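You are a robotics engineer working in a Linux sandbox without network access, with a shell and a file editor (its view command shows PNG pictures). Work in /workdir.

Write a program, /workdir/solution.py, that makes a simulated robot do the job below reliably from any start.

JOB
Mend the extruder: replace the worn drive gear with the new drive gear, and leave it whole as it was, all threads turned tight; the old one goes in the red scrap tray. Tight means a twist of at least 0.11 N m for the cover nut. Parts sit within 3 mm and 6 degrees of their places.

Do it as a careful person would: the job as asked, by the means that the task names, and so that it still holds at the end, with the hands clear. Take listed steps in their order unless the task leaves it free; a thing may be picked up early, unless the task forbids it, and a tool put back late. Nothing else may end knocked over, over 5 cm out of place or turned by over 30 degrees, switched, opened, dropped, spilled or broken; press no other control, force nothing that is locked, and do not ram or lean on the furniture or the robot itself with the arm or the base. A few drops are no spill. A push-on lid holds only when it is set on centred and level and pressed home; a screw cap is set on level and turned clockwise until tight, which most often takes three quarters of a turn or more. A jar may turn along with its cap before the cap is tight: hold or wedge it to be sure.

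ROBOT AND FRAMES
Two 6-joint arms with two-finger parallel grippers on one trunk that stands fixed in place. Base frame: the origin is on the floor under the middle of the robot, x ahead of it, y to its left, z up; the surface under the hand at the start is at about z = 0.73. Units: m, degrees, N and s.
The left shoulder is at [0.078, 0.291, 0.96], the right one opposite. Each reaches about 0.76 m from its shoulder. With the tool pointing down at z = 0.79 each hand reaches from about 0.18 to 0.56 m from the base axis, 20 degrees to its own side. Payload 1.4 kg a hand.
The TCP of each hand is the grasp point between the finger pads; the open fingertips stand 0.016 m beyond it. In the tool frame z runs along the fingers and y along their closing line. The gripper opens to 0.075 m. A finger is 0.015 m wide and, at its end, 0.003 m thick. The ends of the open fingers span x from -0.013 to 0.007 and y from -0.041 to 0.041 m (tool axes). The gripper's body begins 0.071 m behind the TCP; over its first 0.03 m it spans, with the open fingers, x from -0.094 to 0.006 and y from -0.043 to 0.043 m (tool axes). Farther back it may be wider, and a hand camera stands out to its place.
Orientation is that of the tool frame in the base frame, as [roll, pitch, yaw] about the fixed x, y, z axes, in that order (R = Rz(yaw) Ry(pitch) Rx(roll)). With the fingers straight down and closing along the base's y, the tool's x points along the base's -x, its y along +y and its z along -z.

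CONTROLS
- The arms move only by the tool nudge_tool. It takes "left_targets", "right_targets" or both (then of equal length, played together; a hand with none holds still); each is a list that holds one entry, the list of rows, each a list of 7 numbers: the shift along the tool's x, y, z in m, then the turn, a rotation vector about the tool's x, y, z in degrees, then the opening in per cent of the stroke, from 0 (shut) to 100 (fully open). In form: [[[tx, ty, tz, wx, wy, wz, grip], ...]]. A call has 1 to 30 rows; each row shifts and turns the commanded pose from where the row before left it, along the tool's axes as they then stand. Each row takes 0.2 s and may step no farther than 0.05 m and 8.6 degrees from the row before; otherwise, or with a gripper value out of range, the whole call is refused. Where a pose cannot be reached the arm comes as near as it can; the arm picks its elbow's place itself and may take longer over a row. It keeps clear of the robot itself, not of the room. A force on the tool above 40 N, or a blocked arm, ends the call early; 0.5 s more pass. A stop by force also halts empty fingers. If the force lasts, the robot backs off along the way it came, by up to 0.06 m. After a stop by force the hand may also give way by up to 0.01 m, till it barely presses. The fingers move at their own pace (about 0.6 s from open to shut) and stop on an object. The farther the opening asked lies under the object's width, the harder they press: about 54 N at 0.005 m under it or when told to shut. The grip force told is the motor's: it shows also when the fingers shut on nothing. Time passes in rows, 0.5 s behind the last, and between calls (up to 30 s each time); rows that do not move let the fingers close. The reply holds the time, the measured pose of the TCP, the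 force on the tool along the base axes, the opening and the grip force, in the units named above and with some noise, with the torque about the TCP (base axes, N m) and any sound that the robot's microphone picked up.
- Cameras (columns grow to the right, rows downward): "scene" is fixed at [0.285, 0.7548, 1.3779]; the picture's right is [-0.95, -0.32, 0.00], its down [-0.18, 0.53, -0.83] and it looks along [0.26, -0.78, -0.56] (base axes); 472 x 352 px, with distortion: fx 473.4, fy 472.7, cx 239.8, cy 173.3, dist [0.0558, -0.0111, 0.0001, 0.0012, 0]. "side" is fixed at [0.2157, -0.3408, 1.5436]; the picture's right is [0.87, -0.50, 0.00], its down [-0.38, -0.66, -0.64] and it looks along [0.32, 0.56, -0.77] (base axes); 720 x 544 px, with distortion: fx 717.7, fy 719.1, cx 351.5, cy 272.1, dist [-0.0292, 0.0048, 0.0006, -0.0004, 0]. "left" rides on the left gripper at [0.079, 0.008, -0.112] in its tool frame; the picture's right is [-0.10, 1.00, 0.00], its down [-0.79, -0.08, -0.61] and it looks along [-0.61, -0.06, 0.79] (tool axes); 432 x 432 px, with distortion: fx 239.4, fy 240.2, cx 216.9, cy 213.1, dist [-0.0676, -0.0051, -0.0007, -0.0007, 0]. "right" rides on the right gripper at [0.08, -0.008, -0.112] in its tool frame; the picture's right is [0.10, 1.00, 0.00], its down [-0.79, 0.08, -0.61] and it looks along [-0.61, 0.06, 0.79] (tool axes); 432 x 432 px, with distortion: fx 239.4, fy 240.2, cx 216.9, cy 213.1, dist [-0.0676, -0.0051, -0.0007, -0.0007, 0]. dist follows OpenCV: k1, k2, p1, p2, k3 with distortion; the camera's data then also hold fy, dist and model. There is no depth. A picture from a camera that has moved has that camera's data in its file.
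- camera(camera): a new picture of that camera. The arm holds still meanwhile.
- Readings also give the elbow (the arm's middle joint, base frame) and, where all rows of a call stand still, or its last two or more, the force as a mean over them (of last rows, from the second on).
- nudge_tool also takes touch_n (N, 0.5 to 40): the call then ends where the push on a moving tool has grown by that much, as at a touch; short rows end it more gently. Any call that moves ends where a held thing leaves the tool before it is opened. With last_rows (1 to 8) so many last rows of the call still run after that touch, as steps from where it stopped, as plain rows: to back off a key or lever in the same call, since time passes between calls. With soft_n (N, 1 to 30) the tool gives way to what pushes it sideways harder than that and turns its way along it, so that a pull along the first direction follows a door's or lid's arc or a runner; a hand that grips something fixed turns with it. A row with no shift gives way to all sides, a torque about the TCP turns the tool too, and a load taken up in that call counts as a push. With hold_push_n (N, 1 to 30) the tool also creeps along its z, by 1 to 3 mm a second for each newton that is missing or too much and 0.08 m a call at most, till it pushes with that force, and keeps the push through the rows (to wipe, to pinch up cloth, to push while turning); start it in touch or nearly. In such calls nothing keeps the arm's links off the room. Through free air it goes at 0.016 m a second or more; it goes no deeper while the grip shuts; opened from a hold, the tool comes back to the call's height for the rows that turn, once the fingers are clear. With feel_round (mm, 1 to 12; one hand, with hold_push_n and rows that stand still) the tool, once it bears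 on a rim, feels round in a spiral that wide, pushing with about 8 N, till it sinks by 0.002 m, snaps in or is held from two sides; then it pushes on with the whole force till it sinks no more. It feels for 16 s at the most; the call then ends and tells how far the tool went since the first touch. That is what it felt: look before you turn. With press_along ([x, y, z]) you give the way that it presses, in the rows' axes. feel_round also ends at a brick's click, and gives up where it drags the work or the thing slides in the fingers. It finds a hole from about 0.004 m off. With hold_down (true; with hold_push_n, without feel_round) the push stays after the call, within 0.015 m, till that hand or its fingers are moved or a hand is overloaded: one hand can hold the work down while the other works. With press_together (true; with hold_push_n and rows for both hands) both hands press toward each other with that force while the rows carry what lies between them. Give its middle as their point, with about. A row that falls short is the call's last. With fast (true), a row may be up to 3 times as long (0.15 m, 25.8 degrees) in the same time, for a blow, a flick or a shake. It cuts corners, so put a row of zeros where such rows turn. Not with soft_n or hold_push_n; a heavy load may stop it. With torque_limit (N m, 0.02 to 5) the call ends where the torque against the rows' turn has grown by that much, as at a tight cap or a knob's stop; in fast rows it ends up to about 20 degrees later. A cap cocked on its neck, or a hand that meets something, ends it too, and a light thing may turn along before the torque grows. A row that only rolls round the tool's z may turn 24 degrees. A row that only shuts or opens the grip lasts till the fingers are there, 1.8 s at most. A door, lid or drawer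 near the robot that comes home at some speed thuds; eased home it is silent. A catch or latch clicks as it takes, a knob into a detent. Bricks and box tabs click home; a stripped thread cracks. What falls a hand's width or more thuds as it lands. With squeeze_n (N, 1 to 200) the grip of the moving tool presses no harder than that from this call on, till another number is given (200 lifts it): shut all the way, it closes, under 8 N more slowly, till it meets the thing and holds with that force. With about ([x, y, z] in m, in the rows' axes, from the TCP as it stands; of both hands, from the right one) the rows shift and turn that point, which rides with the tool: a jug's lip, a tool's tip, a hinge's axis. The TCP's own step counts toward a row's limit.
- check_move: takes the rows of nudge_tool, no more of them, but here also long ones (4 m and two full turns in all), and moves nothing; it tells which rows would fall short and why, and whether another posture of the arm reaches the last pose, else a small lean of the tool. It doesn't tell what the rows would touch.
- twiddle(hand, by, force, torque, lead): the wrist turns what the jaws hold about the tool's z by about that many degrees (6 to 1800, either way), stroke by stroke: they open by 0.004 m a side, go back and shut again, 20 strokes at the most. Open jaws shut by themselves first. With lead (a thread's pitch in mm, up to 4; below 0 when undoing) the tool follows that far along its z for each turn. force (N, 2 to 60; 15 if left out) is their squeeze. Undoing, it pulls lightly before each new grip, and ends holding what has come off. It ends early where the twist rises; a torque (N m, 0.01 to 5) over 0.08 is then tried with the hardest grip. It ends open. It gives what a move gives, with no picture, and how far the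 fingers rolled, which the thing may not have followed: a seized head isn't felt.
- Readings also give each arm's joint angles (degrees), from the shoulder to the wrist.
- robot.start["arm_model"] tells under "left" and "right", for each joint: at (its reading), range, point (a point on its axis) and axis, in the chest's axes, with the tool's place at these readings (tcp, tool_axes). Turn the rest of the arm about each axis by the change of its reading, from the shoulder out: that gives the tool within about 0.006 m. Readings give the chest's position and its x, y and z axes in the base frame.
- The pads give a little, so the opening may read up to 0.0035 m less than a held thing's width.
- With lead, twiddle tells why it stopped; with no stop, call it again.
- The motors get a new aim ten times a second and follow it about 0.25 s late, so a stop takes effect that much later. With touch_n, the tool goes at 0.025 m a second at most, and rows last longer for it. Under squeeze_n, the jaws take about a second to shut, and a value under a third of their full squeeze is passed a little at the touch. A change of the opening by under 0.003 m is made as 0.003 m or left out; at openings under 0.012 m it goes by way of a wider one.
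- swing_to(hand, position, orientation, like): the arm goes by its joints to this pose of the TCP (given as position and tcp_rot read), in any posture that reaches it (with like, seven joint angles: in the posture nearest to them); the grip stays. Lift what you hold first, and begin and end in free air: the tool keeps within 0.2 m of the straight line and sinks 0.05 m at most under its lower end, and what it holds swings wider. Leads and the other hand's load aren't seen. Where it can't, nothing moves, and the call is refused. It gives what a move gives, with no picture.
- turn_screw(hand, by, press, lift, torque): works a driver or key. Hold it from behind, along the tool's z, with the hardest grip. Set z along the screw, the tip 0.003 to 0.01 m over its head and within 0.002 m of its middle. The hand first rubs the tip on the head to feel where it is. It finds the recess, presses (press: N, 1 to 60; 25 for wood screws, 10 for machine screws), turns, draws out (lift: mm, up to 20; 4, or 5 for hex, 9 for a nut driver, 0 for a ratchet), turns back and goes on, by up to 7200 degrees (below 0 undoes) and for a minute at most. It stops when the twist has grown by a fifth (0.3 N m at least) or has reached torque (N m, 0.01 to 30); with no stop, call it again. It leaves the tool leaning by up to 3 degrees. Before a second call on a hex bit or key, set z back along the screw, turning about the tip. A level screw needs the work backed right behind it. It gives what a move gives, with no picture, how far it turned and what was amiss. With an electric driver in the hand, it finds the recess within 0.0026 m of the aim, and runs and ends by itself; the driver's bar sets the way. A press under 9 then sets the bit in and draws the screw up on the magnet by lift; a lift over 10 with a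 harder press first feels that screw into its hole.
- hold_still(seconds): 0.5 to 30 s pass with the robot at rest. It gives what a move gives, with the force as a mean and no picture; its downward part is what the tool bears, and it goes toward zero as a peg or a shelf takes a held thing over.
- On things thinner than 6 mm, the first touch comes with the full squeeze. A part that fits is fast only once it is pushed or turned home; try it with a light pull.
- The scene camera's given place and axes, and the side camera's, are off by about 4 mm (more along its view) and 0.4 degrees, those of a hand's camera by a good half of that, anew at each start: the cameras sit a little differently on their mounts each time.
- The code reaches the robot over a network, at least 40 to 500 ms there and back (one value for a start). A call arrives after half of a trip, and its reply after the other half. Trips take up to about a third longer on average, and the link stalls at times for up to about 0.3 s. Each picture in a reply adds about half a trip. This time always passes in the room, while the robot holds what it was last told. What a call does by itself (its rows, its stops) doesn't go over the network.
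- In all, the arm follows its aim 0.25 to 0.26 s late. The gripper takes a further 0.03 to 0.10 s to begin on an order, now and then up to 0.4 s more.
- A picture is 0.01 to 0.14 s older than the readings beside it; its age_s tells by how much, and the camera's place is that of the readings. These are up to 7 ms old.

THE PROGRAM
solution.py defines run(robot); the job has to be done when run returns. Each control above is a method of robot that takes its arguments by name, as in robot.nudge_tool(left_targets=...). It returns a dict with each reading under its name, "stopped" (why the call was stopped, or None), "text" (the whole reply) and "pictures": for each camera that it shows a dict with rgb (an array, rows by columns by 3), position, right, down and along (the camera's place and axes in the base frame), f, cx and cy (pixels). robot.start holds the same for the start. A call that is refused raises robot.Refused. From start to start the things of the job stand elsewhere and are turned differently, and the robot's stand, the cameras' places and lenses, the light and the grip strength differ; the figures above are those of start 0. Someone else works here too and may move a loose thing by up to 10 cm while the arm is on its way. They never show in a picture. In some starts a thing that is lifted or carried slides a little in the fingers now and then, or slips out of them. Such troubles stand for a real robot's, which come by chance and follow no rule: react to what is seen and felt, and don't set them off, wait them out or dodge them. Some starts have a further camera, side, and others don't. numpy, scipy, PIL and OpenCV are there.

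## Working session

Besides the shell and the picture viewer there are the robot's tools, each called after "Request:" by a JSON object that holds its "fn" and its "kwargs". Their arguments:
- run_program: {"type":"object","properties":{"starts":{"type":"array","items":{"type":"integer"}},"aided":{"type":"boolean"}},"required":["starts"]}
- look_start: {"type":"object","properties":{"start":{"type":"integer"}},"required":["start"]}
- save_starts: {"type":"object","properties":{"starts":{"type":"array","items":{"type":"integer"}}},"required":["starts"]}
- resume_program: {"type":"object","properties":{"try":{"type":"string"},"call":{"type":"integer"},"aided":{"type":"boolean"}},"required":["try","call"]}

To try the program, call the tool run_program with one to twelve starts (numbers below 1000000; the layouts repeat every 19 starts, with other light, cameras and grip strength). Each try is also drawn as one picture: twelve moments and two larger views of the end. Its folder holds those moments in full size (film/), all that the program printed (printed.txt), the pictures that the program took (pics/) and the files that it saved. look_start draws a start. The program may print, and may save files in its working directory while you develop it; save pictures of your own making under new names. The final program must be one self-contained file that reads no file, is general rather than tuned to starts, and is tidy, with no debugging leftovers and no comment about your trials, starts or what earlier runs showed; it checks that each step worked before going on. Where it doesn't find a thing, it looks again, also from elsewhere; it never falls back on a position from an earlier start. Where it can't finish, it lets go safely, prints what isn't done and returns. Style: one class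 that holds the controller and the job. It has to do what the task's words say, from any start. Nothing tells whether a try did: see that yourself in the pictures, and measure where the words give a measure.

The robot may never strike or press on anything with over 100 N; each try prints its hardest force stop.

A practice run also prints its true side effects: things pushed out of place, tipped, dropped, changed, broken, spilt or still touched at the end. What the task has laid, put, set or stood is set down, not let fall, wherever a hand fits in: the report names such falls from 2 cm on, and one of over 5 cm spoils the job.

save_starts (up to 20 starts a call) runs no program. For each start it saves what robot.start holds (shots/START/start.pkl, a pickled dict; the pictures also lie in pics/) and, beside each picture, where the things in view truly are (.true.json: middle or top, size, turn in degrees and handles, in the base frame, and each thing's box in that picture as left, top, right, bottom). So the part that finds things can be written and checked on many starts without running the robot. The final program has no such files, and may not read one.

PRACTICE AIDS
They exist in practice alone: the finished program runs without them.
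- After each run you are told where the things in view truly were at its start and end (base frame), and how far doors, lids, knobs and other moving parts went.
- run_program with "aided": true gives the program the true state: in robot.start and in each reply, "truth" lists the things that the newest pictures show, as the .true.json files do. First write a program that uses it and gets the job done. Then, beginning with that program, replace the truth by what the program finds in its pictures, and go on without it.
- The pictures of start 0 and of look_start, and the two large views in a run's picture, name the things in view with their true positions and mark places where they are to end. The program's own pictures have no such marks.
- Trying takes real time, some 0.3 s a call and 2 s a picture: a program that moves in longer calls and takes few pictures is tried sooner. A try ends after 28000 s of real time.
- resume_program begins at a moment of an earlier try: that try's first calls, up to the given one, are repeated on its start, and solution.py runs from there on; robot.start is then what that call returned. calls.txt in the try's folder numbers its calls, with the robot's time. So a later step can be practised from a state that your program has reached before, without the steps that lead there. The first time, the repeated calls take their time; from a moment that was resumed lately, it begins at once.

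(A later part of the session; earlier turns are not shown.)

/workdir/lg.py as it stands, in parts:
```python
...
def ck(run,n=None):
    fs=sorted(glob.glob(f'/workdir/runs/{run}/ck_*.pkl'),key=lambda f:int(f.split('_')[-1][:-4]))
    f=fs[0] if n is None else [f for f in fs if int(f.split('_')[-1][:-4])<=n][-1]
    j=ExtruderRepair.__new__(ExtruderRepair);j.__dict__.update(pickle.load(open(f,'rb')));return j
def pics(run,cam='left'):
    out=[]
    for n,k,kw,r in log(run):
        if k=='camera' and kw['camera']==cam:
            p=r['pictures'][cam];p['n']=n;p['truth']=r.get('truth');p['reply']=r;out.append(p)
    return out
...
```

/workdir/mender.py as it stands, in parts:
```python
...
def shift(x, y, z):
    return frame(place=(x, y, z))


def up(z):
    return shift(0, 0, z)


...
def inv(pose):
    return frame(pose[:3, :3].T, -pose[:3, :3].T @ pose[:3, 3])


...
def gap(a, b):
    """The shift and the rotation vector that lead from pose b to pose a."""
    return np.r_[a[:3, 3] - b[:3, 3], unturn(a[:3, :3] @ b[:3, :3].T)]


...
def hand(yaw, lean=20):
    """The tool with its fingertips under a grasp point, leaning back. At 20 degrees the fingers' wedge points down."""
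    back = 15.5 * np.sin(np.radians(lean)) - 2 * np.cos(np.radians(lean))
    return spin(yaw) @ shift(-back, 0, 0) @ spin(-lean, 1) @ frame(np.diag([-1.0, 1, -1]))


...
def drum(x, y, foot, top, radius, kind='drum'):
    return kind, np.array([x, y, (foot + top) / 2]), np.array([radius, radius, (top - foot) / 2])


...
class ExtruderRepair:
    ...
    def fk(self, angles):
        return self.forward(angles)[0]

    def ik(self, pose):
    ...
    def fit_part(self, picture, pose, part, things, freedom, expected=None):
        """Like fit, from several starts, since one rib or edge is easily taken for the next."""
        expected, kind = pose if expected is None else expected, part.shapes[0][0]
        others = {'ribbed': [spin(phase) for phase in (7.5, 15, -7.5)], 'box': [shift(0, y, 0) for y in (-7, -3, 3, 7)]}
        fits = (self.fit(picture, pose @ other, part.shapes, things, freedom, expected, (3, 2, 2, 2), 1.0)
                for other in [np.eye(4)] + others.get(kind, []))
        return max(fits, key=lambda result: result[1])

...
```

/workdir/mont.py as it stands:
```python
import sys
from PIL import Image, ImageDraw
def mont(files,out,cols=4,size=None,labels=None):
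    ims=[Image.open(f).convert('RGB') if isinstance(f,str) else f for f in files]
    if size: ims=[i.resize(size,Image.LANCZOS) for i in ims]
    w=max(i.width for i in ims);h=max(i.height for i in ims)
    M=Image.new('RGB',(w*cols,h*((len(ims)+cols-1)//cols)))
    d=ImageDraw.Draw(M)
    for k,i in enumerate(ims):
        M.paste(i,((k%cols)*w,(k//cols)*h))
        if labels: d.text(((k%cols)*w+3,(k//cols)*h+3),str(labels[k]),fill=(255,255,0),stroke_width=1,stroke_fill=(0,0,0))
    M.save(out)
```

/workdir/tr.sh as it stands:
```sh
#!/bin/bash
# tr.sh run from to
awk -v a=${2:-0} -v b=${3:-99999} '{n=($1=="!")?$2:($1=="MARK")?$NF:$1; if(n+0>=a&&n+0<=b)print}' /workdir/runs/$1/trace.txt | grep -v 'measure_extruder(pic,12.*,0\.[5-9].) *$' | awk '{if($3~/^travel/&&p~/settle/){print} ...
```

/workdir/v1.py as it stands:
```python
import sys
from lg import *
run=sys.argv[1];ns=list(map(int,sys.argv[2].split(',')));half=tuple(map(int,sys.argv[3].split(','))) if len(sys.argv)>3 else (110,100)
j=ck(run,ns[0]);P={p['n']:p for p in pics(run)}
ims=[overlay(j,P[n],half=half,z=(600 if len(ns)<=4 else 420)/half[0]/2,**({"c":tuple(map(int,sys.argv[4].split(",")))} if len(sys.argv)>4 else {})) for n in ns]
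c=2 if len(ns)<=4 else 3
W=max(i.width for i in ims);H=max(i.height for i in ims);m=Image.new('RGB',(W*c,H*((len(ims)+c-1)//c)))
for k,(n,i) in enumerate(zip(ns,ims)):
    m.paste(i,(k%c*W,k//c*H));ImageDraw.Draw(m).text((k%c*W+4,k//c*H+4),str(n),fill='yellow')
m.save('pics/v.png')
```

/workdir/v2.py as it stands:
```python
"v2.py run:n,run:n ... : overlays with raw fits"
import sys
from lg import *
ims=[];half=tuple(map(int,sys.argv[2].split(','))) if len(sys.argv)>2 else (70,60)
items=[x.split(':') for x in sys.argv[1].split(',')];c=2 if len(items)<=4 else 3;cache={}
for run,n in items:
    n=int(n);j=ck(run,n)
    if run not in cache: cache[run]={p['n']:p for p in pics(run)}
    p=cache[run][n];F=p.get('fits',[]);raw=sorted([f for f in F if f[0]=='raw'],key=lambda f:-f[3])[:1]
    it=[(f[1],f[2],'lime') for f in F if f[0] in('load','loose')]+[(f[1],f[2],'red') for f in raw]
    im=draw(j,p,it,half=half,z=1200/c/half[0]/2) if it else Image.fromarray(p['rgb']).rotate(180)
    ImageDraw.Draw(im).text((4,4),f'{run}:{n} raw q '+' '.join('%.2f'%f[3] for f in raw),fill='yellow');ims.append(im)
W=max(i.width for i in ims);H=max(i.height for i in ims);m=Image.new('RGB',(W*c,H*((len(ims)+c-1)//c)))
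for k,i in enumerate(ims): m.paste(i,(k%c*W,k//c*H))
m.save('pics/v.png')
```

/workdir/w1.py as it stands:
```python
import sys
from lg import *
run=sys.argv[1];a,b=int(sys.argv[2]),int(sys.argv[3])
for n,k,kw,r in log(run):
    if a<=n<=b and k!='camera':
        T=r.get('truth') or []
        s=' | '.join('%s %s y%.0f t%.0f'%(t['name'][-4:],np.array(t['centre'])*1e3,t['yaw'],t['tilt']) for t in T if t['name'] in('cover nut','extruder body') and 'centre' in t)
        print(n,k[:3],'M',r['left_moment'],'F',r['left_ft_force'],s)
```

```bash
cd /workdir; export OMP_NUM_THREADS=1 OPENBLAS_NUM_THREADS=1; cat > w9.py <<'E'
from lg import *
for run in ['034_start27','034_start32','034_start3','034_start19']:
  j=ck(run,20)
  for extra in (0,8):
    E=shift(extra,0,0)@j.extruder
    def el(pose):
        pose=pose@inv(j.fingers);a=j.ik(pose);return int(np.degrees(a[2])) if np.abs(gap(pose,j.fk(a))).max()<.01 else -1
    print(run,extra)
    for lean in (20,24,28,32):
        print(' ',lean,'nut2',[el(E@shift(0,-35,48)@hand(y,lean)) for y in range(-110,51,20)],'cover',[el(E@up(z)@hand(-90,lean)) for z in(18,68)],'wheel',[el(E@up(z)@hand(-55,lean)) for z in(31,81)])
E
python3 w9.py; W=200 ./tr.sh 034_start32 110 116 | sed -f F.sed
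```

```text
034_start27 0
  20 nut2 [-1, -1, 28, 39, 42, 40, 31, -1, -1] cover [37, -1] wheel [52, 41]
  24 nut2 [-1, -1, 43, 52, 55, 53, 45, 24, -1] cover [44, 29] wheel [62, 53]
  28 nut2 [-1, 32, 53, 62, 66, 63, 55, 37, -1] cover [49, 38] wheel [70, 62]
  32 nut2 [-1, 40, 61, 71, 74, 72, 63, 45, -1] cover [53, 44] wheel [77, 70]
034_start27 8
  20 nut2 [-1, -1, -1, 31, 35, 32, -1, -1, -1] cover [28, -1] wheel [47, 33]
  24 nut2 [-1, -1, 36, 47, 51, 49, 39, -1, -1] cover [37, -1] wheel [58, 48]
  28 nut2 [-1, -1, 48, 59, 62, 60, 51, 29, -1] cover [43, 28] wheel [66, 58]
  32 nut2 [-1, 32, 57, 67, 71, 69, 59, 39, -1] cover [48, 37] wheel [73, 66]
034_start32 0
  20 nut2 [-1, 16, 39, 46, 48, 45, 38, -1, -1] cover [46, 33] wheel [58, 48]
  24 nut2 [-1, 34, 50, 57, 60, 57, 49, 32, -1] cover [51, 41] wheel [66, 58]
  28 nut2 [-1, 42, 59, 67, 69, 66, 58, 41, -1] cover [56, 46] wheel [74, 67]
  32 nut2 [-1, 49, 66, 75, 77, 74, 66, 48, -1] cover [60, 51] wheel [80, 74]
034_start32 8
  20 nut2 [-1, -1, 30, 40, 42, 39, 29, -1, -1] cover [40, 17] wheel [53, 42]
  24 nut2 [-1, 21, 45, 53, 56, 53, 44, 20, -1] cover [46, 33] wheel [63, 54]
  28 nut2 [-1, 35, 54, 63, 66, 63, 54, 35, -1] cover [51, 40] wheel [70, 63]
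  32 nut2 [-1, 43, 62, 71, 74, 71, 62, 43, -1] cover [55, 46] wheel [77, 71]
034_start3 0
  20 nut2 [-1, 32, 45, 50, 52, 50, 45, 32, -1] cover [51, 40] wheel [61, 52]
  24 nut2 [-1, 41, 54, 61, 63, 61, 54, 41, -1] cover [55, 46] wheel [69, 61]
  28 nut2 [-1, 47, 62, 69, 72, 70, 62, 48, -1] cover [59, 51] wheel [76, 69]
  32 nut2 [-1, 53, 68, 77, 79, 77, 69, 54, -1] cover [62, 55] wheel [82, 76]
034_start3 8
  20 nut2 [-1, -1, 38, 45, 48, 46, 39, 18, -1] cover [45, 32] wheel [57, 47]
  24 nut2 [-1, 33, 49, 57, 59, 57, 50, 35, -1] cover [50, 40] wheel [65, 57]
  28 nut2 [-1, 41, 58, 66, 69, 66, 59, 43, -1] cover [54, 45] wheel [73, 66]
  32 nut2 [-1, 47, 65, 74, 77, 74, 66, 50, -1] cover [58, 50] wheel [79, 73]
034_start19 0
  20 nut2 [27, 44, 54, 59, 61, 60, 56, 49, 36] cover [57, 47] wheel [67, 58]
  24 nut2 [27, 49, 61, 68, 70, 69, 65, 56, 40] cover [60, 51] wheel [73, 66]
  28 nut2 [26, 54, 67, 75, 78, 77, 72, 61, 44] cover [62, 55] wheel [80, 73]
  32 nut2 [25, 57, 73, 82, 85, 84, 78, 66, 46] cover [65, 57] wheel [85, 79]
034_start19 8
  20 nut2 [-1, 38, 49, 55, 57, 56, 52, 44, 27] cover [52, 41] wheel [63, 54]
  24 nut2 [-1, 44, 57, 64, 67, 66, 61, 51, 33] cover [55, 46] wheel [70, 62]
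  28 nut2 [-1, 48, 63, 72, 75, 74, 69, 58, 37] cover [58, 49] wheel [77, 70]
  32 nut2 [-1, 53, 69, 79, 83, 82, 75, 63, 41] cover [61, 53] wheel [82, 76]
MARK take_off cover call 110
 110 314 take_off(cover)
 110 314 lift_off(cover)
 110 314 reach_seat(cover)
 ! 111 None left hand out of reach, approached as far as the arm can: row 17 (row 17: the arm can't take that pose from this posture; short by 0.013 m and 2.0 degrees)
 111 318 settle(<0.0 3.4 41.8 y-90 t20>) -> False <5.2 -10.1 58.9 y-78 t18> w37.2 g0 
 112 323 travel(<0.0 3.4 41.8 y-90 t20>,57) -> <-1.6 4.4 43.1 y-90 t20> w57.4 g0 
 113 323 sight(0.20) -> (pic,True) <-2.6 3.9 43.6 y-90 t20> w57.4 g0  
 114 327 settle(<0.0 3.4 17.8 y-90 t20>) -> True <0.0 2.8 16.3 y-90 t20> w57.4 g0 
 115 327 sight(0.20) -> (pic,True) <0.4 3.6 16.3 y-90 t20> w57.4 g0  
 116 328 close_on(cover,<0.0 0.0 0.0 y0 t0>) -> <-0.5 3.4 17.6 y-90 t20> w43.1 g52 
```

```bash
cd /workdir; W=220 ./tr.sh 034_start14 175 385 | sed -f F.sed | grep -v 'follow_load\|stroke(' | cut -c1-190 | head -150
```

```text
MARK put_on cover nut 1 call 175
 175 480 put_on(cover nut 1)
 175 480 set_on(cover nut 1)
 175 480 fetch(cover nut 1)
 175 480 pick_up(cover nut 1,[473.1 150.6 762. ],None,(20,26,32,38))
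 176 487 travel(<-56.8 77.4 -15.4 y-49 t20>,41) -> <-56.4 77.2 -14.5 y-49 t20> w41.2 g0 
 177 487 measure_loose(pic,cover nut 1,24,0.10) -> False [473.1 150.6 749. ]<-54.5 74.8 -63.4 y-70 t0> q0.17 TRUE [524. 147. 746.] y-18 t0 
 177 487 find(cover nut 1)
 177 487 inspect(cover nut 1,[473.1 150.6 744.4])
 178 492 travel(<-57.8 76.0 -13.0 y-19 t20>,41,False) -> <-56.9 74.8 -8.6 y-20 t20> w41.2 g0 
 179 492 measure_loose(pic,cover nut 1,26,3,0.55) -> False [473.1 150.6 749. ]<-54.5 74.8 -63.4 y-70 t0> q0.35 TRUE [524. 147. 746.] y-18 t0 
 179 492 inspect(cover nut 1,[473.1 150.6 744.4]) -> False 
 180 496 travel(<-56.9 74.8 72.0 y-20 t20>,75,False) -> <-56.8 75.2 67.8 y-20 t20> w75.1 g0 
 181 499 travel(<-129.3 99.6 94.6 y-69 t0>,75,False) -> <-127.7 99.1 94.2 y-69 t0> w75.1 g0 
 182 499 spot_steel(pic,cover nut 1) -> ([525. 144.7 744.4]) 
 182 499 inspect(cover nut 1,[525. 144.7 744.4])
 183 513 travel(<-2.3 75.8 -13.0 y-93 t32>,41,False) -> <-0.6 73.8 -8.6 y-93 t32> w40.9 g0 
 184 513 measure_loose(pic,cover nut 1,26,3,0.55) -> False [473.1 150.6 749. ]<-54.5 74.8 -63.4 y-70 t0> q0.50 TRUE [524. 147. 746.] y-18 t0 
 184 513 inspect(cover nut 1,[525. 144.7 744.4]) -> False 
 185 518 travel(<-30.5 139.0 94.6 y-69 t0>,75,False) -> <-29.9 138.9 93.6 y-69 t0> w75.1 g0 
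 186 518 spot_steel(pic,cover nut 1) -> ([525. 144.7 744.4],[410.2 298.7 735.4],[475.4 21.1 744.4]) 
 186 518 inspect(cover nut 1,[525. 144.7 744.4])
 187 530 travel(<-2.3 75.9 -13.0 y-93 t32>,41,False) -> <-1.5 74.2 -9.2 y-93 t32> w40.9 g0 
 188 530 measure_loose(pic,cover nut 1,26,3,0.55) -> False [473.1 150.6 749. ]<-54.5 74.8 -63.4 y-70 t0> q0.49 TRUE [524. 147. 746.] y-18 t0 
 188 530 inspect(cover nut 1,[525. 144.7 744.4]) -> False 
 188 530 inspect(cover nut 1,[410.2 298.7 735.4])
 189 536 travel(<-122.0 222.6 -22.0 y0 t20>,41,False) -> <-120.3 222.6 -19.9 y0 t20> w40.9 g0 
 190 536 measure_loose(pic,cover nut 1,26,3,0.55) -> False [473.1 150.6 749. ]<-54.5 74.8 -63.4 y-70 t0> q0.29 TRUE [524. 147. 746.] y-18 t0 
 190 536 inspect(cover nut 1,[410.2 298.7 735.4]) -> False 
 190 536 inspect(cover nut 1,[475.4 21.1 744.4])
 191 542 travel(<-54.4 -56.1 -13.0 y27 t20>,41,False) -> <-54.2 -56.3 -7.4 y27 t20> w40.9 g0 
 192 542 measure_loose(pic,cover nut 1,26,3,0.55) -> True [474.1 1.1 751.9]<-52.5 -74.6 -60.5 y0 t0> q0.80 TRUE [474. 8. 746.] y104 t0 
 192 542 inspect(cover nut 1,[475.4 21.1 744.4]) -> True 
 192 542 put_on(cover nut 1)
 192 542 set_on(cover nut 1)
 192 542 fetch(cover nut 1)
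 192 542 pick_up(cover nut 1,[474.1 1.1 764.9],None,(20,26,32,38))
 193 550 travel(<-55.6 -76.0 -12.5 y25 t20>,41) -> <-54.3 -76.3 -11.0 y25 t20> w40.9 g0 
 194 550 measure_loose(pic,cover nut 1,24,3) -> True [473.4 0.9 754.2]<-53.2 -74.8 -58.2 y0 t0> q0.71 TRUE [474. 8. 746.] y104 t0 
 195 554 settle(<-56.3 -76.2 -38.2 y25 t20>) -> True <-56.3 -75.6 -37.8 y25 t20> w40.9 g0 
 196 554 measure_loose(pic,cover nut 1,8,3) -> True [472.2 0.3 754.2]<-54.4 -75.5 -58.2 y0 t0> q0.82 TRUE [474. 8. 746.] y104 t0 
 197 555 close_on(cover nut 1,<-54.4 -75.5 -58.2 y0 t0>) -> <-57.1 -76.5 -37.7 y25 t20> w21.2 g44 
 198 555 measure_loose(pic,cover nut 1,6,3) -> True [472.9 1.2 753.8]<-53.7 -74.6 -58.6 y0 t0> q0.77 TRUE [474. 9. 746.] y104 t0 
 198 555 offer(cover nut 1,5.42,0)
 199 562 travel(<-3.8 34.2 57.4 y5 t20>) -> <-4.1 36.0 56.2 y6 t20> w21.2 g44  part<-0.4 36.8 35.3 y-19 t0> held[ 3.5 0.3 21. ] q0.77
 200 562 sight(0.20) -> (pic,True) <-3.3 36.2 57.2 y5 t20> w21.2 g44  part<-1.6 36.6 36.5 y-26 t0> held[ 5.3 0.1 20.2] q0.68  TRUE [526. 116. 841.] y85 t1 
 201 565 settle(<-1.8 34.6 41.3 y5 t20>) -> True <-2.1 34.8 41.0 y5 t20> w21.2 g44  part<-0.3 35.2 20.2 y-25 t0> held[ 5.3 0.1 20.2] q0.68
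 202 565 sight(0.20) -> (pic,True) <-1.9 34.6 40.7 y5 t20> w21.2 g44  part<-0.6 35.0 20.3 y-25 t0> held[ 5.6 0.3 19.7] q0.72  TRUE [528. 115. 825.] y85 t0 
 203 569 glide(<-1.4 34.5 32.9 y5 t20>,1.50,1.00) -> <-2.4 34.8 37.0 y5 t20> w21.2 g44  part<-1.0 35.3 16.6 y-25 t0> held[ 5.6 0.3 19.7] q0.72
 203 569 drive_home(cover nut 1,5.42)
 204 569 sight(1) -> (pic,True) <-1.7 34.5 37.3 y5 t20> w21.2 g44  part<-0.5 34.9 16.9 y-26 t0> held[ 5.7 0.2 19.6] q0.76  TRUE [528. 115. 822.] y85 t0 body
 204 569 catch_thread(cover nut 1)
 205 572 pull(cover nut 1,7)
 206 572 sight(1) -> (pic,True) <-3.8 34.1 36.9 y-64 t20> w21.2 g44  part<-2.6 33.1 16.4 y-95 t0> held[ 5.6 0.4 19.8] q0.57  TRUE [523. 110. 822.] y15 t1 
 207 576 glide(<-3.4 36.4 43.4 y-64 t20>) -> <-3.0 36.4 44.8 y-64 t20> w21.2 g44  part<-1.9 35.4 24.3 y-95 t0> held[ 5.6 0.4 19.8] q0.57
 208 576 sight(1) -> (pic,True) <-1.7 34.7 43.9 y-64 t19> w21.2 g44  part<-1.0 33.5 23.2 y-96 t1> held[ 5.4 0.3 20. ] q0.45  TRUE [524. 112. 829.] y16 t1
 208 576 pull(cover nut 1,7) -> True 
 208 576 catch_thread(cover nut 1) -> False 
 208 576 rescale(cover nut 1,1.94) -> size 11.72
 208 576 drive_home(cover nut 1,5.42) -> False 
 208 576 offer(cover nut 1,5.42,1)
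 209 582 travel(<-3.2 34.4 58.3 y5 t20>) -> <-2.9 33.9 59.1 y6 t20> w20.9 g44  part<0.3 34.6 37.3 y-26 t0> held[ 4.4 0.2 21.6] q0.45
 210 582 sight(0.20) -> (pic,True) <-2.3 33.6 59.7 y5 t20> w20.9 g44  part<0.8 34.2 37.8 y-26 t0> held[ 4.5 0.1 21.6] q0.68  TRUE [528. 114. 844.] y85 t0 bo
 211 585 settle(<-3.1 34.5 42.4 y5 t20>) -> True <-3.5 34.4 41.7 y5 t20> w20.9 g44  part<-0.4 35.0 19.8 y-26 t0> held[ 4.5 0.1 21.6] q0.68
 212 585 sight(0.20) -> (pic,True) <-2.7 34.4 41.2 y5 t20> w20.9 g44  part<0.4 34.8 19.3 y-26 t0> held[ 4.5 0.1 21.6] q0.68  TRUE [527. 115. 826.] y85 t0 bo
 213 589 glide(<-3.1 34.5 34.3 y5 t20>,2) -> <-1.6 34.1 36.4 y5 t20> w20.9 g44  part<1.6 34.5 14.6 y-25 t0> held[ 4.5 0.1 21.6] q0.68
 215 598 glide(<-3.1 34.5 34.3 y5 t20>,1.50,1.00) -> <-4.2 34.6 34.8 y5 t20> w20.9 g44  part<-1.1 35.0 13.0 y-25 t0> held[ 4.5 0.1 21.6] q0.68
 215 598 drive_home(cover nut 1,5.42)
 216 598 sight(1) -> (pic,True) <-3.3 34.5 34.9 y6 t19> w20.9 g44  part<-0.6 34.8 13.1 y-26 t1> held[ 4.5 0.1 21.5] q0.75  TRUE [525. 116. 820.] y84 t0 body
 216 598 catch_thread(cover nut 1)
 217 601 pull(cover nut 1,7)
 218 601 sight(1) -> (pic,True) <0.4 38.1 34.2 y-63 t19> w20.9 g44  part<1.4 35.5 12.5 y-96 t1> held[ 4.5 0.1 21.4] q0.54  TRUE [525. 115. 820.] y15 t0 bo
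 219 605 glide(<-1.2 39.8 41.2 y-64 t20>) -> <-1.2 39.8 35.4 y-64 t19> w20.9 g44  part<0.5 37.4 13.7 y-96 t1> held[ 4.5 0.1 21.4] q0.54
 220 605 sight(1) -> (pic,True) <-1.3 38.6 35.7 y-64 t20> w20.9 g44  part<0.2 36.1 14.0 y-96 t0> held[ 4.5 0.1 21.4] q0.47  TRUE [525. 115. 820.] y14 t0 b
 221 608 glide(<-1.2 39.8 34.2 y-64 t20>) -> <-1.2 40.2 35.3 y-64 t20> w20.9 g43  part<0.5 37.8 13.6 y-96 t1> held[ 4.5 0.1 21.4] q0.47
 221 608 pull(cover nut 1,7) -> False 
 221 608 catch_thread(cover nut 1) -> True 
 221 608 drive_home(cover nut 1,5.42) -> True 
 221 608 let_go(seat,10)
 222 610 screw_down(cover nut 1)
 222 610 reach_seat(cover nut 1)
 223 615 travel(<-3.2 36.1 56.4 y-20 t20>,36) -> <-2.8 35.8 55.4 y-19 t20> w36.0 g0 
 224 615 sight(0.20) -> (pic,True) <-1.9 34.5 55.9 y-19 t20> w36.0 g0  
 225 619 settle(<-3.2 36.1 32.4 y-20 t20>) -> True <-4.8 35.2 30.7 y-20 t20> w36.0 g0 
 226 619 sight(0.20) -> (pic,True) <-4.0 35.1 30.5 y-20 t20> w36.0 g0  
 ! 243 stopped in row 6 (left hand): the torque grew by the amount asked; the commanded pose is now the measured one stopped in row 6 (left hand): the torque grew by the amount asked; the co
 243 687 tighten(cover nut 1,-105)
 251 697 tighten(cover nut 1,-105) -> True 
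 251 697 let_go(seat,10)
MARK put_on cover nut 2 call 252
 252 700 put_on(cover nut 2)
 252 700 set_on(cover nut 2)
 252 700 fetch(cover nut 2)
 252 700 pick_up(cover nut 2,[474. 0.2 765.3],None,(20,26,32,38))
 253 707 travel(<-55.2 -77.7 -12.1 y40 t20>,41) -> <-51.5 -76.1 -12.7 y41 t20> w40.9 g0 
 254 707 measure_loose(pic,cover nut 2,24,0.10) -> False [474. 0.2 752.3]<-52.6 -75.5 -60.1 y25 t0> q0.04 TRUE [526. 115. 815.] y31 t0 
 254 707 find(cover nut 2)
 254 707 inspect(cover nut 2,[474. 0.2 744.4])
 255 711 travel(<-55.7 -76.9 -13.0 y25 t20>,41,False) -> <-53.5 -76.5 -8.3 y25 t20> w40.9 g0 
 256 711 measure_loose(pic,cover nut 2,26,3,0.55) -> False [474. 0.2 752.3]<-52.6 -75.5 -60.1 y25 t0> q0.10 TRUE [526. 115. 815.] y31 t0 
 256 711 inspect(cover nut 2,[474. 0.2 744.4]) -> False 
 257 716 travel(<-53.5 -76.5 72.0 y25 t20>,75,False) -> <-54.0 -77.0 70.1 y25 t20> w75.1 g0 
 258 719 travel(<-116.1 -30.2 94.6 y-35 t0>,75,False) -> <-116.5 -31.2 93.4 y-36 t0> w75.1 g0 
 259 719 spot_steel(pic,cover nut 2) -> ([526. 143.8 744.4]) 
 259 719 inspect(cover nut 2,[526. 143.8 744.4])
 260 734 travel(<-1.2 76.4 -13.0 y-93 t38>,41,False) -> <1.3 74.7 -7.5 y-93 t38> w40.9 g0 
 261 734 measure_loose(pic,cover nut 2,26,3,0.55) -> True [528.1 148.2 751.9]<0.4 72.9 -60.5 y0 t0> q0.57 TRUE [524. 147. 746.] y-18 t0 
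 261 734 inspect(cover nut 2,[526. 143.8 744.4]) -> True 
 261 734 put_on(cover nut 2)
 261 734 set_on(cover nut 2)
 261 734 fetch(cover nut 2)
 261 734 pick_up(cover nut 2,[528.1 148.2 764.9],None,(20,26,32,38))
 262 740 travel(<0.8 80.8 -12.5 y-93 t38>,41) -> <0.8 79.5 -10.6 y-93 t38> w40.9 g0 
 263 740 measure_loose(pic,cover nut 2,24,3) -> True [527.2 146.3 750.8]<-0.5 71.0 -61.6 y0 t0> q0.61 TRUE [524. 147. 746.] y-18 t0 
 264 744 settle(<-0.1 78.9 -41.6 y-93 t38>) -> True <-1.1 77.6 -41.5 y-92 t38> w40.9 g0 
 265 744 measure_loose(pic,cover nut 2,8,3) -> False [527.2 146.3 750.8]<-0.5 71.0 -61.6 y0 t0> q0.41 TRUE [524. 147. 746.] y-18 t0 
 266 745 close_on(cover nut 2,<-0.5 71.0 -61.6 y0 t0>) -> <0.7 78.8 -39.5 y-93 t38> w20.6 g44 
 267 745 measure_loose(pic,cover nut 2,6,3) -> True [527.2 135.7 747.6]<-0.3 60.4 -64.8 y0 t0> q0.49 TRUE [525. 147. 746.] y-17 t1 
 267 745 offer(cover nut 2,-2.08,0)
 268 752 travel(<-18.4 -34.1 61.8 y-2 t38>) -> <-18.5 -34.0 59.9 y-2 t38> w20.6 g44  part<-0.1 -34.8 34.6 y91 t0> held[ 1. -0.2 31.3] q0.49
 269 752 sight(0.20) -> (pic,True) <-17.4 -33.3 60.1 y-1 t38> w20.6 g44  part<5.9 -34.0 33.3 y87 t4> held[-2. -0.4 35.5] q0.59  TRUE [519. 46. 844.] y73 t2 bo
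 270 756 settle(<-21.8 -33.0 48.5 y-2 t35>) -> True <-23.1 -32.7 46.4 y-2 t35> w20.6 g44  part<-1.4 -34.7 18.3 y85 t0> held[-2. -0.4 35.5] q0.59
 271 756 sight(0.20) -> (pic,True) <-22.7 -34.5 45.5 y-2 t34> w20.6 g44  part<-0.1 -36.7 16.9 y84 t0> held[-2.6 -0.6 36.5] q0.64  TRUE [512. 46. 830.] y72 
 272 760 settle(<-22.8 -32.7 49.0 y-2 t35>) -> True <-23.5 -32.6 48.3 y-2 t35> w20.6 g44  part<-0.7 -34.8 19.7 y84 t0> held[-2.6 -0.6 36.5] q0.64
 273 760 sight(0.20) -> (pic,True) <-22.9 -32.1 48.5 y-2 t34> w20.6 g44  part<0.7 -35.0 19.6 y94 t0> held[-3.1 -1.4 37.2] q0.69  TRUE [511. 48. 833.] y72 t
 274 763 glide(<-23.7 -31.9 41.2 y-2 t35>,1.50,1.00) -> <-27.3 -29.4 34.8 y-2 t34> w20.6 g44  part<-4.2 -32.2 5.6 y94 t1> held[-3.1 -1.4 37.2] q0.69
 274 763 drive_home(cover nut 2,-2.08)
 275 763 sight(1) -> (pic,True) <-26.4 -30.2 34.8 y-1 t33> w20.6 g44  part<-1.2 -31.1 4.3 y110 t2> held[-4.4 -0.5 39.3] q0.63  TRUE [507. 51. 819.] y72 t5 body
 275 763 catch_thread(cover nut 2)
 276 767 pull(cover nut 2,7)
 277 767 sight(1) -> (pic,True) <-14.2 -7.9 33.2 y-72 t33> w20.6 g44  part<-7.9 -31.6 2.7 y42 t2> held[-4.2 -0.4 38.9] q0.71  TRUE [513. 63. 816.] y2 t5 b
 278 770 glide(<-12.4 -6.2 38.0 y-72 t33>) -> <-12.6 -6.3 36.9 y-72 t33> w20.6 g44  part<-6.2 -30.0 6.4 y43 t2> held[-4.2 -0.4 38.9] q0.71
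 279 770 sight(1) -> (pic,True) <-14.2 -7.3 38.5 y-72 t33> w20.6 g44  part<-8.4 -31.4 7.9 y42 t2> held[-4.3 -0.8 39.2] q0.69  TRUE [513. 64. 821.] y2 t6 b
 279 770 pull(cover nut 2,7) -> True 
 279 770 catch_thread(cover nut 2) -> False 
 279 770 rescale(cover nut 2,-2.80) -> size 11.44
 279 770 drive_home(cover nut 2,-2.08) -> False 
 279 770 offer(cover nut 2,-2.08,1)
 280 776 travel(<-23.2 -32.7 65.1 y-2 t35>) -> <-23.5 -32.9 63.9 y-2 t35> w20.6 g44  part<-0.2 -35.2 35.3 y112 t0> held[-2.8 -0.6 36.8] q0.69
 281 776 sight(0.20) -> (pic,True) <-22.0 -32.7 63.8 y-1 t35> w20.6 g44  part<1.4 -34.5 35.0 y114 t0> held[-2.8 -0.6 37.1] q0.73  TRUE [513. 47. 848.] y73 t4 
 282 780 settle(<-23.4 -32.7 49.3 y-2 t35>) -> True <-23.6 -32.7 50.0 y-2 t35> w20.6 g44  part<-0.2 -35.0 21.1 y114 t0> held[-2.8 -0.6 37.1] q0.73
 283 780 sight(0.20) -> (pic,True) <-24.7 -32.3 50.2 y-3 t35> w20.6 g44  part<-1.4 -35.3 21.4 y113 t0> held[-2.8 -0.8 37.1] q0.69  TRUE [512. 47. 833.] y72
 284 783 settle(<-23.4 -32.5 49.3 y-2 t35>) -> True <-23.4 -32.4 49.0 y-2 t35> w20.6 g44  part<-0.0 -35.0 20.2 y114 t0> held[-2.8 -0.8 37.1] q0.69
 285 783 sight(0.20) -> (pic,True) <-23.8 -31.9 49.0 y-2 t35> w20.6 g44  part<-0.3 -34.7 20.1 y113 t0> held[-3. -0.8 37.2] q0.72  TRUE [513. 47. 832.] y73 
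 286 787 glide(<-23.6 -32.5 41.4 y-2 t35>,2) -> <-22.9 -31.8 43.2 y-2 t35> w20.6 g44  part<0.7 -34.5 14.4 y113 t0> held[-3. -0.8 37.2] q0.72
 288 796 glide(<-23.6 -32.5 41.4 y-2 t35>,1.50,1.00) -> <-26.9 -30.4 37.2 y-2 t34> w20.6 g44  part<-3.8 -32.7 8.0 y113 t1> held[-3. -0.8 37.2] q0.72
 288 796 drive_home(cover nut 2,-2.08)
 289 796 sight(1) -> (pic,True) <-25.2 -32.9 36.5 y-0 t34> w20.6 g44  part<-2.2 -33.5 7.1 y115 t2> held[-2.9 -0.8 37.2] q0.69  TRUE [509. 48. 821.] y73 t5 
 289 796 catch_thread(cover nut 2)
 290 800 pull(cover nut 2,7)
```

```bash
cd /workdir; python3 v2.py 034_start14:184,034_start14:263,034_start14:265,034_start14:267,034_start14:269,034_start14:281 45,42;  W=220 ./tr.sh 034_start14 290 385 | sed -f F.sed | grep 'sight(0.2\|rescale\|offer' | cut -c1-190 | head -40
```

```text
 293 803 rescale(cover nut 2,-2.84) -> size 11.25
 293 803 offer(cover nut 2,-2.08,2)
 295 809 sight(0.20) -> (pic,True) <-19.5 -33.0 67.4 y-1 t35> w20.6 g44  part<1.9 -34.4 39.5 y116 t0> held[-1.6 -0.3 35.2] q0.71  TRUE [516. 46. 851.] y73 t4 bod
 297 813 sight(0.20) -> (pic,True) <-21.1 -33.0 45.4 y-2 t35> w20.6 g44  part<0.1 -34.7 17.4 y115 t0> held[-1.6 -0.3 35.2] q0.63  TRUE [513. 46. 829.] y72 t4 
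 299 816 sight(0.20) -> (pic,True) <-22.0 -34.5 47.7 y-2 t35> w20.6 g43  part<-0.7 -36.9 19.6 y112 t0> held[-1.6 -0.8 35.2] q0.71  TRUE [511. 45. 832.] y72
 301 820 sight(0.20) -> (pic,True) <-21.6 -32.4 49.7 y-2 t35> w20.6 g44  part<-0.3 -34.8 21.7 y114 t0> held[-1.5 -0.8 35.2] q0.72  TRUE [513. 47. 833.] y72
 309 840 rescale(cover nut 2,-2.84) -> size 11.06
 309 840 offer(cover nut 2,-2.08,3)
 311 846 sight(0.20) -> (pic,True) <-19.3 -32.0 63.2 y-2 t35> w20.6 g44  part<-0.7 -33.1 36.1 y126 t0> held[-0. 0.3 32.9] q0.63  TRUE [517. 47. 846.] y73 
 313 850 sight(0.20) -> (pic,True) <-17.8 -34.2 49.1 y-2 t35> w20.6 g44  part<0.9 -36.0 22.1 y115 t0> held[ 0. -0.4 32.9] q0.68  TRUE [518. 45. 832.] y73 t
 315 853 sight(0.20) -> (pic,True) <-17.5 -33.3 45.2 y-1 t34> w20.6 g44  part<1.0 -35.2 18.2 y120 t0> held[-0. -0.7 32.8] q0.66  TRUE [517. 46. 828.] y73 
 317 857 sight(0.20) -> (pic,True) <-18.3 -31.9 45.3 y-2 t35> w20.6 g44  part<0.4 -33.3 18.4 y141 t0> held[-0. -0.2 32.9] q0.65  TRUE [516. 48. 829.] y72 t
 325 877 rescale(cover nut 2,-2.93) -> size 10.86
 325 877 offer(cover nut 2,-2.08,4)
 327 882 sight(0.20) -> (pic,True) <-16.4 -34.2 63.3 y-2 t35> w20.6 g44  part<-0.3 -36.1 37.5 y-178 t0> held[ 1.5 -0.6 30.4] q0.65  TRUE [520. 45. 846.] y73
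 329 886 sight(0.20) -> (pic,True) <-16.1 -32.5 46.5 y-2 t35> w20.6 g44  part<-0.2 -34.4 20.6 y179 t0> held[ 1.5 -0.6 30.4] q0.70  TRUE [520. 47. 829.] y73 
 341 916 sight(0.20) -> (pic,True) <-1.5 -33.7 56.4 y-26 t20> w35.4 g0  
 343 920 sight(0.20) -> (pic,True) <-3.1 -35.8 33.6 y-28 t21> w35.4 g0  
 345 923 sight(0.20) -> (pic,True) <-1.1 -33.6 35.8 y-27 t20> w35.4 g0  
 347 926 sight(0.20) -> (pic,True) <-2.9 -32.9 31.9 y-27 t20> w35.4 g0  
```

View /workdir/pics/v.png

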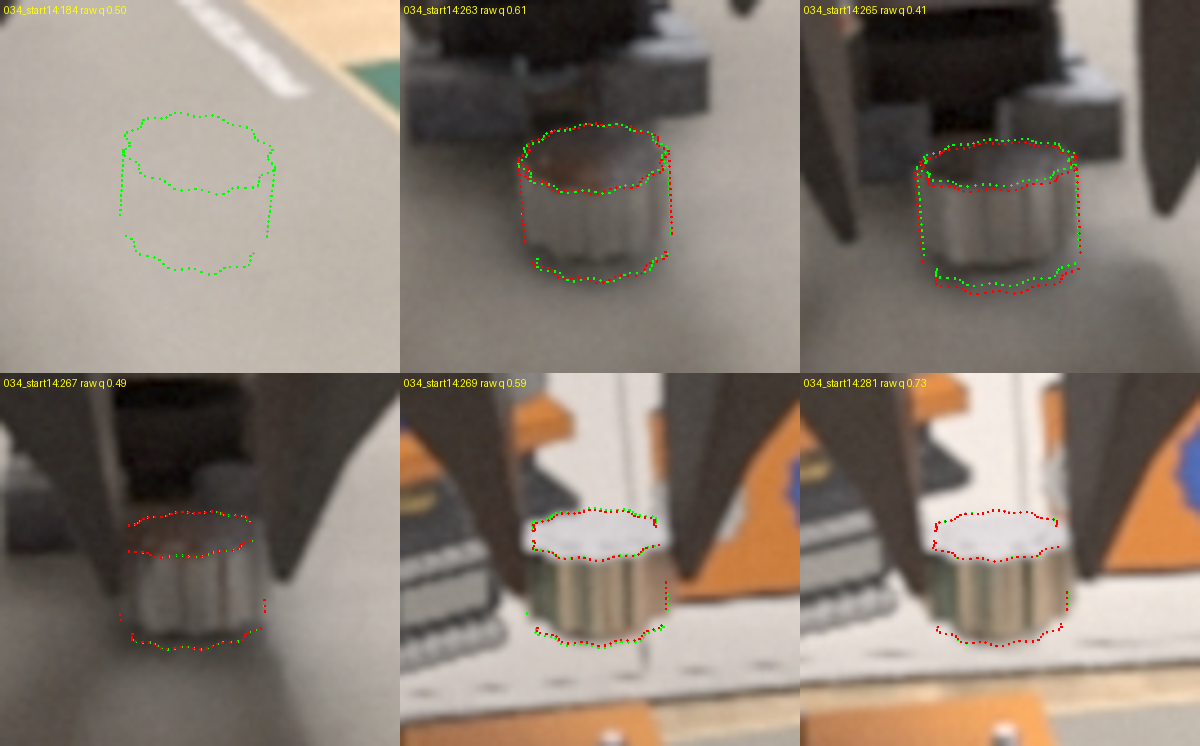

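```bash
cd /workdir; export OMP_NUM_THREADS=1 OPENBLAS_NUM_THREADS=1; cat > w8.py <<'E'
"wheel geometry"
from lg import *
import harness,collections
R=collections.defaultdict(list)
for run in ['034_start3','034_start17','034_start28','034_start14']:
    for p in pics(run):
        for f in p.get('fits',[]):
            if f[0] in('loose','load') and f[2][0][0]=='ribbed' and f[2][0][2][0]>13 and 'eye' in p:
                j=ck(run,p['n'])
                for foot in (-1,0,1,1.5,2,2.5,3,4):
                        sh=[drum(0,0,foot,13,15.2,'ribbed')]
                        T2,q=j.fit_part(p,f[1],SimpleNamespace(shapes=sh),p['hand'],(3,3,3,.3,.3,20))
                        R[(f[0],foot)].append(q)
for k in sorted(R): print(k,len(R[k]),'%.3f'%np.mean(R[k]))
E
time python3 w8.py; W=220 ./tr.sh 034_start28 299 380 | sed -f F.sed | grep -v 'follow_load\|stroke(' | cut -c1-190 | head -70
```

```text
('load', -1) 72 0.730
('load', 0) 72 0.739
('load', 1) 72 0.694
('load', 1.5) 72 0.644
('load', 2) 72 0.535
('load', 2.5) 72 0.504
('load', 3) 72 0.499
('load', 4) 72 0.503
('loose', -1) 16 0.766
('loose', 0) 16 0.818
('loose', 1) 16 0.776
('loose', 1.5) 16 0.719
('loose', 2) 16 0.651
('loose', 2.5) 16 0.614
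('loose', 3) 16 0.629
('loose', 4) 16 0.624
MARK put_on feed wheel call 299
 299 855 put_on(feed wheel)
 299 855 set_on(feed wheel)
 299 855 fetch(feed wheel)
 299 855 pick_up(feed wheel,[455.8 -7.3 762.1],None,(20,26,32,38))
 300 861 travel(<-58.2 -89.1 -13.1 y-23 t20>,48) -> <-63.1 -85.8 -16.8 y-23 t19> w47.9 g0 
 301 861 measure_loose(pic,feed wheel,24,0.10) -> True [454.6 -8.3 749.1]<-56.2 -91.4 -60.6 y91 t0> q0.94 TRUE [470. -11. 745.] y1 t0 
 302 865 settle(<-59.4 -90.0 -41.1 y-23 t20>) -> True <-58.6 -90.1 -43.7 y-23 t20> w47.9 g0 
 303 865 measure_loose(pic,feed wheel,8,0.10) -> True [455.4 -8.8 749.1]<-55.4 -92.0 -60.6 y91 t0> q0.84 TRUE [470. -11. 745.] y1 t0 
 304 869 settle(<-58.6 -90.6 -41.1 y-23 t20>) -> True <-58.9 -91.1 -41.3 y-23 t20> w47.9 g0 
 305 869 measure_loose(pic,feed wheel,8,0.10) -> True [455.5 -8.6 749.1]<-55.3 -91.7 -60.6 y91 t0> q0.85 TRUE [470. -11. 745.] y1 t0 
 306 872 close_on(feed wheel,<-55.3 -91.7 -60.6 y91 t0>) -> <-58.8 -90.6 -40.9 y-23 t20> w28.7 g54 
 307 872 measure_loose(pic,feed wheel,6,0.10) -> True [456. -9.8 749.1]<-54.9 -92.9 -60.6 y91 t0> q0.78 TRUE [470. -12. 747.] y1 t0 
 307 872 offer(feed wheel,-55,0)
 308 878 travel(<-2.2 4.0 63.2 y-55 t20>) -> <-2.3 3.9 63.7 y-55 t20> w28.7 g54  part<-0.2 -0.2 44.0 y59 t0> held[ 2.4 -0.6 20.1] q0.78
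 309 878 sight(0.20) -> (pic,True) <-2.2 4.3 65.0 y-53 t20> w28.7 g54  part<0.1 0.7 45.5 y62 t0> held[ 2.5 -0.2 19.8] q0.89  TRUE [524. 81. 853.] y-31 t1 
 310 883 settle(<-2.3 3.6 47.0 y-55 t20>) -> True <-3.2 3.6 47.2 y-55 t20> w28.7 g54  part<-0.8 -0.0 27.7 y59 t0> held[ 2.5 -0.2 19.8] q0.89
 311 883 measure_extruder(pic,12,(2,2,1.50,0.20,0.20,1)) -> (<-0.8 -41.2 170.7 y-135 t58>,0.36) 
 312 883 measure_extruder(pic,30,(10,10,10,2,2,4)) -> (<-0.6 -41.6 168.3 y-134 t58>,0.56) 
 312 883 sight(0.20) -> (pic,True) <0.3 2.0 43.0 y-56 t20> w28.7 g54  part<1.8 -2.2 23.7 y58 t3> held[ 2.6 -0.2 19.7] q0.80  TRUE [522. 80. 835.] y-33 t0 b
 313 888 settle(<-2.3 3.6 46.9 y-55 t20>) -> True <-2.0 3.4 46.9 y-55 t20> w28.7 g54  part<0.2 -0.2 27.6 y60 t0> held[ 2.6 -0.2 19.7] q0.80
 314 888 measure_extruder(pic,12,(2,2,1.50,0.20,0.20,1)) -> (<-2.9 -41.8 169.3 y-136 t57>,0.44) 
 314 888 sight(0.20) -> (pic,True) <-1.2 1.3 43.6 y-55 t20> w28.7 g54  part<1.8 -1.7 24.3 y60 t2> held[ 2.6 -0.2 19.6] q0.86  TRUE [521. 82. 839.] y-32 t2 b
 315 892 settle(<-2.3 3.5 46.9 y-55 t20>) -> True <-3.4 3.6 45.5 y-55 t20> w28.7 g54  part<-1.1 0.1 26.1 y60 t0> held[ 2.6 -0.2 19.6] q0.86
 316 892 measure_extruder(pic,12,(2,2,1.50,0.20,0.20,1)) -> (<0.1 -42.3 172.0 y-134 t57>,0.47) 
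 316 892 sight(0.20) -> (pic,True) <-3.1 2.8 45.1 y-55 t20> w28.7 g54  part<-0.9 -0.7 25.8 y60 t0> held[ 2.6 -0.2 19.6] q0.86  TRUE [518. 83. 841.] y-32 t1 
 317 896 glide(<-2.3 3.5 34.8 y-55 t20>,1.50,1.00) -> <-4.5 5.0 33.0 y-55 t19> w28.7 g54  part<-2.3 1.6 13.7 y59 t0> held[ 2.6 -0.2 19.6] q0.86
 317 896 drive_home(feed wheel,-55)
 318 896 sight(1) -> (pic,True) <-4.6 8.1 35.9 y-54 t20> w28.7 g54  part<-2.8 4.2 16.8 y60 t2> held[ 2.6 -0.2 19.5] q0.82  TRUE [518. 87. 829.] y-32 t1 bod
 318 896 press_home(feed wheel)
 321 906 glide(<-5.3 6.4 31.6 y-55 t20>) -> <-5.7 7.5 32.3 y-55 t20> w28.7 g54  part<-3.5 4.0 13.1 y59 t0> held[ 2.6 -0.2 19.5] q0.82
 322 906 sight(1) -> (pic,True) <-7.1 7.5 31.1 y-55 t21> w28.7 g54  part<-4.7 4.0 12.4 y58 t1> held[ 2.6 -0.2 19. ] q0.63  TRUE [516. 89. 828.] y-33 t5 bo
 322 906 pull(feed wheel,5)
 323 906 sight(1) -> (pic,True) <-6.9 7.5 31.2 y-55 t21> w28.7 g54  part<-4.7 4.2 12.5 y58 t1> held[ 2.8 -0.2 18.8] q0.68  TRUE [516. 89. 828.] y-33 t5 b
 324 910 glide(<-5.7 7.5 37.3 y-55 t20>) -> <-7.3 8.7 36.2 y-55 t19> w28.7 g54  part<-5.4 5.6 17.5 y58 t1> held[ 2.8 -0.2 18.8] q0.68
 325 910 measure_extruder(pic,12,(2,2,1.50,1,1,1)) -> (<1.9 -31.4 173.3 y-134 t58>,0.47) 
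 325 910 sight(1) -> (pic,True) <-7.5 8.4 37.2 y-56 t20> w28.7 g54  part<-5.8 5.2 18.8 y58 t1> held[ 2.9 -0.1 18.6] q0.69  TRUE [514. 88. 832.] y-33 t5 b
 325 910 pull(feed wheel,5) -> True 
 325 910 press_home(feed wheel) -> False 
 325 910 drive_home(feed wheel,-55) -> False 
 325 910 offer(feed wheel,-55,1)
 326 914 settle(<-2.0 2.9 46.0 y-55 t20>) -> True <-0.9 2.4 49.0 y-55 t20> w28.7 g54  part<1.1 -0.6 30.5 y58 t0> held[ 2.9 -0.1 18.6] q0.69
 327 914 measure_extruder(pic,12,(2,2,1.50,0.20,0.20,1)) -> (<-2.0 -45.8 173.7 y-134 t58>,0.43) 
 327 914 sight(0.20) -> (pic,True) <-1.5 3.1 49.2 y-55 t20> w28.7 g54  part<0.5 0.3 31.0 y58 t0> held[ 3. -0.1 18.4] q0.74  TRUE [520. 83. 845.] y-33 t5 bo
 328 918 settle(<-1.9 2.8 45.8 y-55 t20>) -> True <-1.8 3.4 47.0 y-55 t20> w28.7 g54  part<0.1 0.6 28.7 y58 t0> held[ 3. -0.1 18.4] q0.74
 329 918 measure_extruder(pic,12,(2,2,1.50,0.20,0.20,1)) -> (<-1.9 -43.4 172.9 y-134 t57>,0.44) 
 329 918 sight(0.20) -> (pic,True) <-1.6 3.4 47.1 y-55 t20> w28.7 g54  part<0.2 0.8 28.9 y58 t0> held[ 3.1 -0.1 18.2] q0.69  TRUE [520. 84. 843.] y-33 t5 bo
 330 922 glide(<-1.8 2.7 37.7 y-55 t20>,2) -> <-1.7 2.7 36.7 y-55 t20> w28.7 g54  part<0.0 0.0 18.5 y58 t0> held[ 3.1 -0.1 18.2] q0.69
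 332 932 glide(<-1.8 2.7 33.7 y-55 t20>,1.50,1.00) -> <-3.0 4.1 32.6 y-55 t19> w28.7 g53  part<-1.3 1.4 14.4 y58 t0> held[ 3.1 -0.1 18.2] q0.69
 332 932 drive_home(feed wheel,-55)
 333 932 measure_extruder(pic,12,(2,2,1.50,1,1,1)) -> (<-0.2 -31.4 167.1 y-133 t58>,0.47) 
 333 932 sight(1) -> (pic,True) <-2.9 5.1 33.5 y-55 t20> w28.7 g53  part<-1.5 2.2 15.5 y58 t1> held[ 3.2 -0.1 18. ] q0.74  TRUE [519. 85. 828.] y-33 t5 
 333 932 press_home(feed wheel)
 336 942 glide(<-5.9 4.9 33.5 y-55 t19>) -> <-6.6 5.7 32.6 y-55 t19> w28.7 g54  part<-5.2 3.4 14.5 y58 t1> held[ 3.2 -0.1 18. ] q0.74
 337 942 measure_extruder(pic,12,(2,2,1.50,1,1,1)) -> (<2.0 -29.4 169.6 y-134 t57>,0.48) 
 337 942 sight(1) -> (pic,True) <-6.2 6.5 33.2 y-55 t19> w28.7 g54  part<-5.0 3.9 15.1 y58 t2> held[ 3.3 -0.1 18. ] q0.70  TRUE [515. 86. 828.] y-33 t4 
 337 942 press_home(feed wheel) -> False 
 337 942 drive_home(feed wheel,-55) -> False 
 337 942 offer(feed wheel,-55,2)
 338 946 settle(<-1.7 2.4 45.5 y-55 t20>) -> True <-1.3 2.3 47.8 y-55 t20> w28.7 g54  part<0.4 -0.2 29.8 y58 t0> held[ 3.3 -0.1 18. ] q0.70
 339 946 measure_extruder(pic,12,(2,2,1.50,0.20,0.20,1)) -> (<-0.8 -44.9 171.7 y-134 t58>,0.44) 
 339 946 sight(0.20) -> (pic,True) <-1.7 1.7 47.6 y-55 t20> w28.7 g54  part<-0.1 -0.7 29.7 y58 t0> held[ 3.4 -0.1 17.8] q0.66  TRUE [520. 82. 843.] y-33 t5
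 340 950 glide(<-1.6 2.3 37.4 y-55 t20>,2) -> <-2.2 3.5 34.8 y-55 t20> w28.7 g53  part<-0.6 1.2 16.9 y58 t0> held[ 3.4 -0.1 17.8] q0.66
 342 960 glide(<-1.6 2.3 33.4 y-55 t20>,1.50,1.00) -> <-3.3 3.6 32.4 y-55 t19> w28.7 g54  part<-1.9 1.4 14.5 y58 t1> held[ 3.4 -0.1 17.8] q0.66
 342 960 drive_home(feed wheel,-55)
 343 960 measure_extruder(pic,12,(2,2,1.50,1,1,1)) -> (<-0.1 -31.8 169.6 y-134 t57>,0.47) 
 343 960 sight(1) -> (pic,True) <-3.1 6.7 35.4 y-56 t20> w28.7 g54  part<-2.3 4.0 17.6 y57 t3> held[ 3.4 -0.1 17.7] q0.71  TRUE [519. 85. 828.] y-33 t5 body
 343 960 press_home(feed wheel)
 346 970 glide(<-3.4 3.5 31.9 y-55 t19>) -> <-3.9 4.9 32.9 y-55 t19> w28.7 g54  part<-2.5 2.6 15.1 y58 t0> held[ 3.4 -0.1 17.7] q0.71
 347 970 measure_extruder(pic,12,(2,2,1.50,1,1,1)) -> (<-0.6 -31.2 167.8 y-135 t58>,0.48) 
real	0m31.856s
user	0m31.539s
sys	0m0.210s
```

```bash
cd /workdir; python3 v1.py 034_start28 309,311,316,329 110,100; python3 w1.py 034_start28 296 380 | grep -o '^[0-9]* \|body.*' | paste - - | awk '{printf "%s %s%s %s %s; ", $1,$3,$4,$6,$7}'
```

```text
296 [525.80. y-91 t0; 297 [525.80. y-91 t0; 298 [525.80. y-91 t0; 299 [525.80. y-91 t0; 300 [525.80. y-91 t0; 302 [525.80. y-91 t0; 304 [525.80. y-91 t0; 306 [525.80. y-91 t0; 308 [525.80. y-91 t0; 310 [525.80. y-91 t0; 313 [525.80. y-91 t0; 315 [525.80. y-91 t0; 317 [525.80. y-91 t0; 319 [525.80. y-91 t0; 320 [525.80. y-91 t0; 321 [525.80. y-91 t0; 324 [525.80. y-91 t0; 326 [525.80. y-91 t0; 328 [525.80. y-91 t0; 330 [525.80. y-91 t0; 331 [525.80. y-91 t0; 332 [525.80. y-91 t0; 334 [525.80. y-91 t0; 335 [525.80. y-91 t0; 336 [525.80. y-91 t0; 338 [525.80. y-91 t0; 340 [525.80. y-91 t0; 341 [525.80. y-91 t0; 342 [525.80. y-91 t0; 344 [525.80. y-91 t0; 345 [525.80. y-91 t0; 346 [525.80. y-91 t0; 348 [525.80. y-91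 t0; 350 [525.80. y-91 t0; 351 [525.80. y-91 t0; 352 [525.80. y-91 t0; 354 [525.80. y-91 t0; 355 [525.80. y-91 t0; 356 [525.80. y-91 t0; 358 [525.80. y-91 t0; 360 [525.80. y-91 t0; 363 [525.80. y-91 t0; 365 [525.80. y-91 t0; 366 [525.80. y-91 t0; 367 [525.80. y-91 t0; 369 [525.80. y-91 t0; 370 [525.80. y-91 t0; 371 [525.80. y-91 t0; 374 [524.81. y-91 t1; 376 [524.81. y-91 t1; 377 [525.80. y-91 t0; 378 [525.80. y-91 t0; 379 [525.80. y-91 t0; 
```

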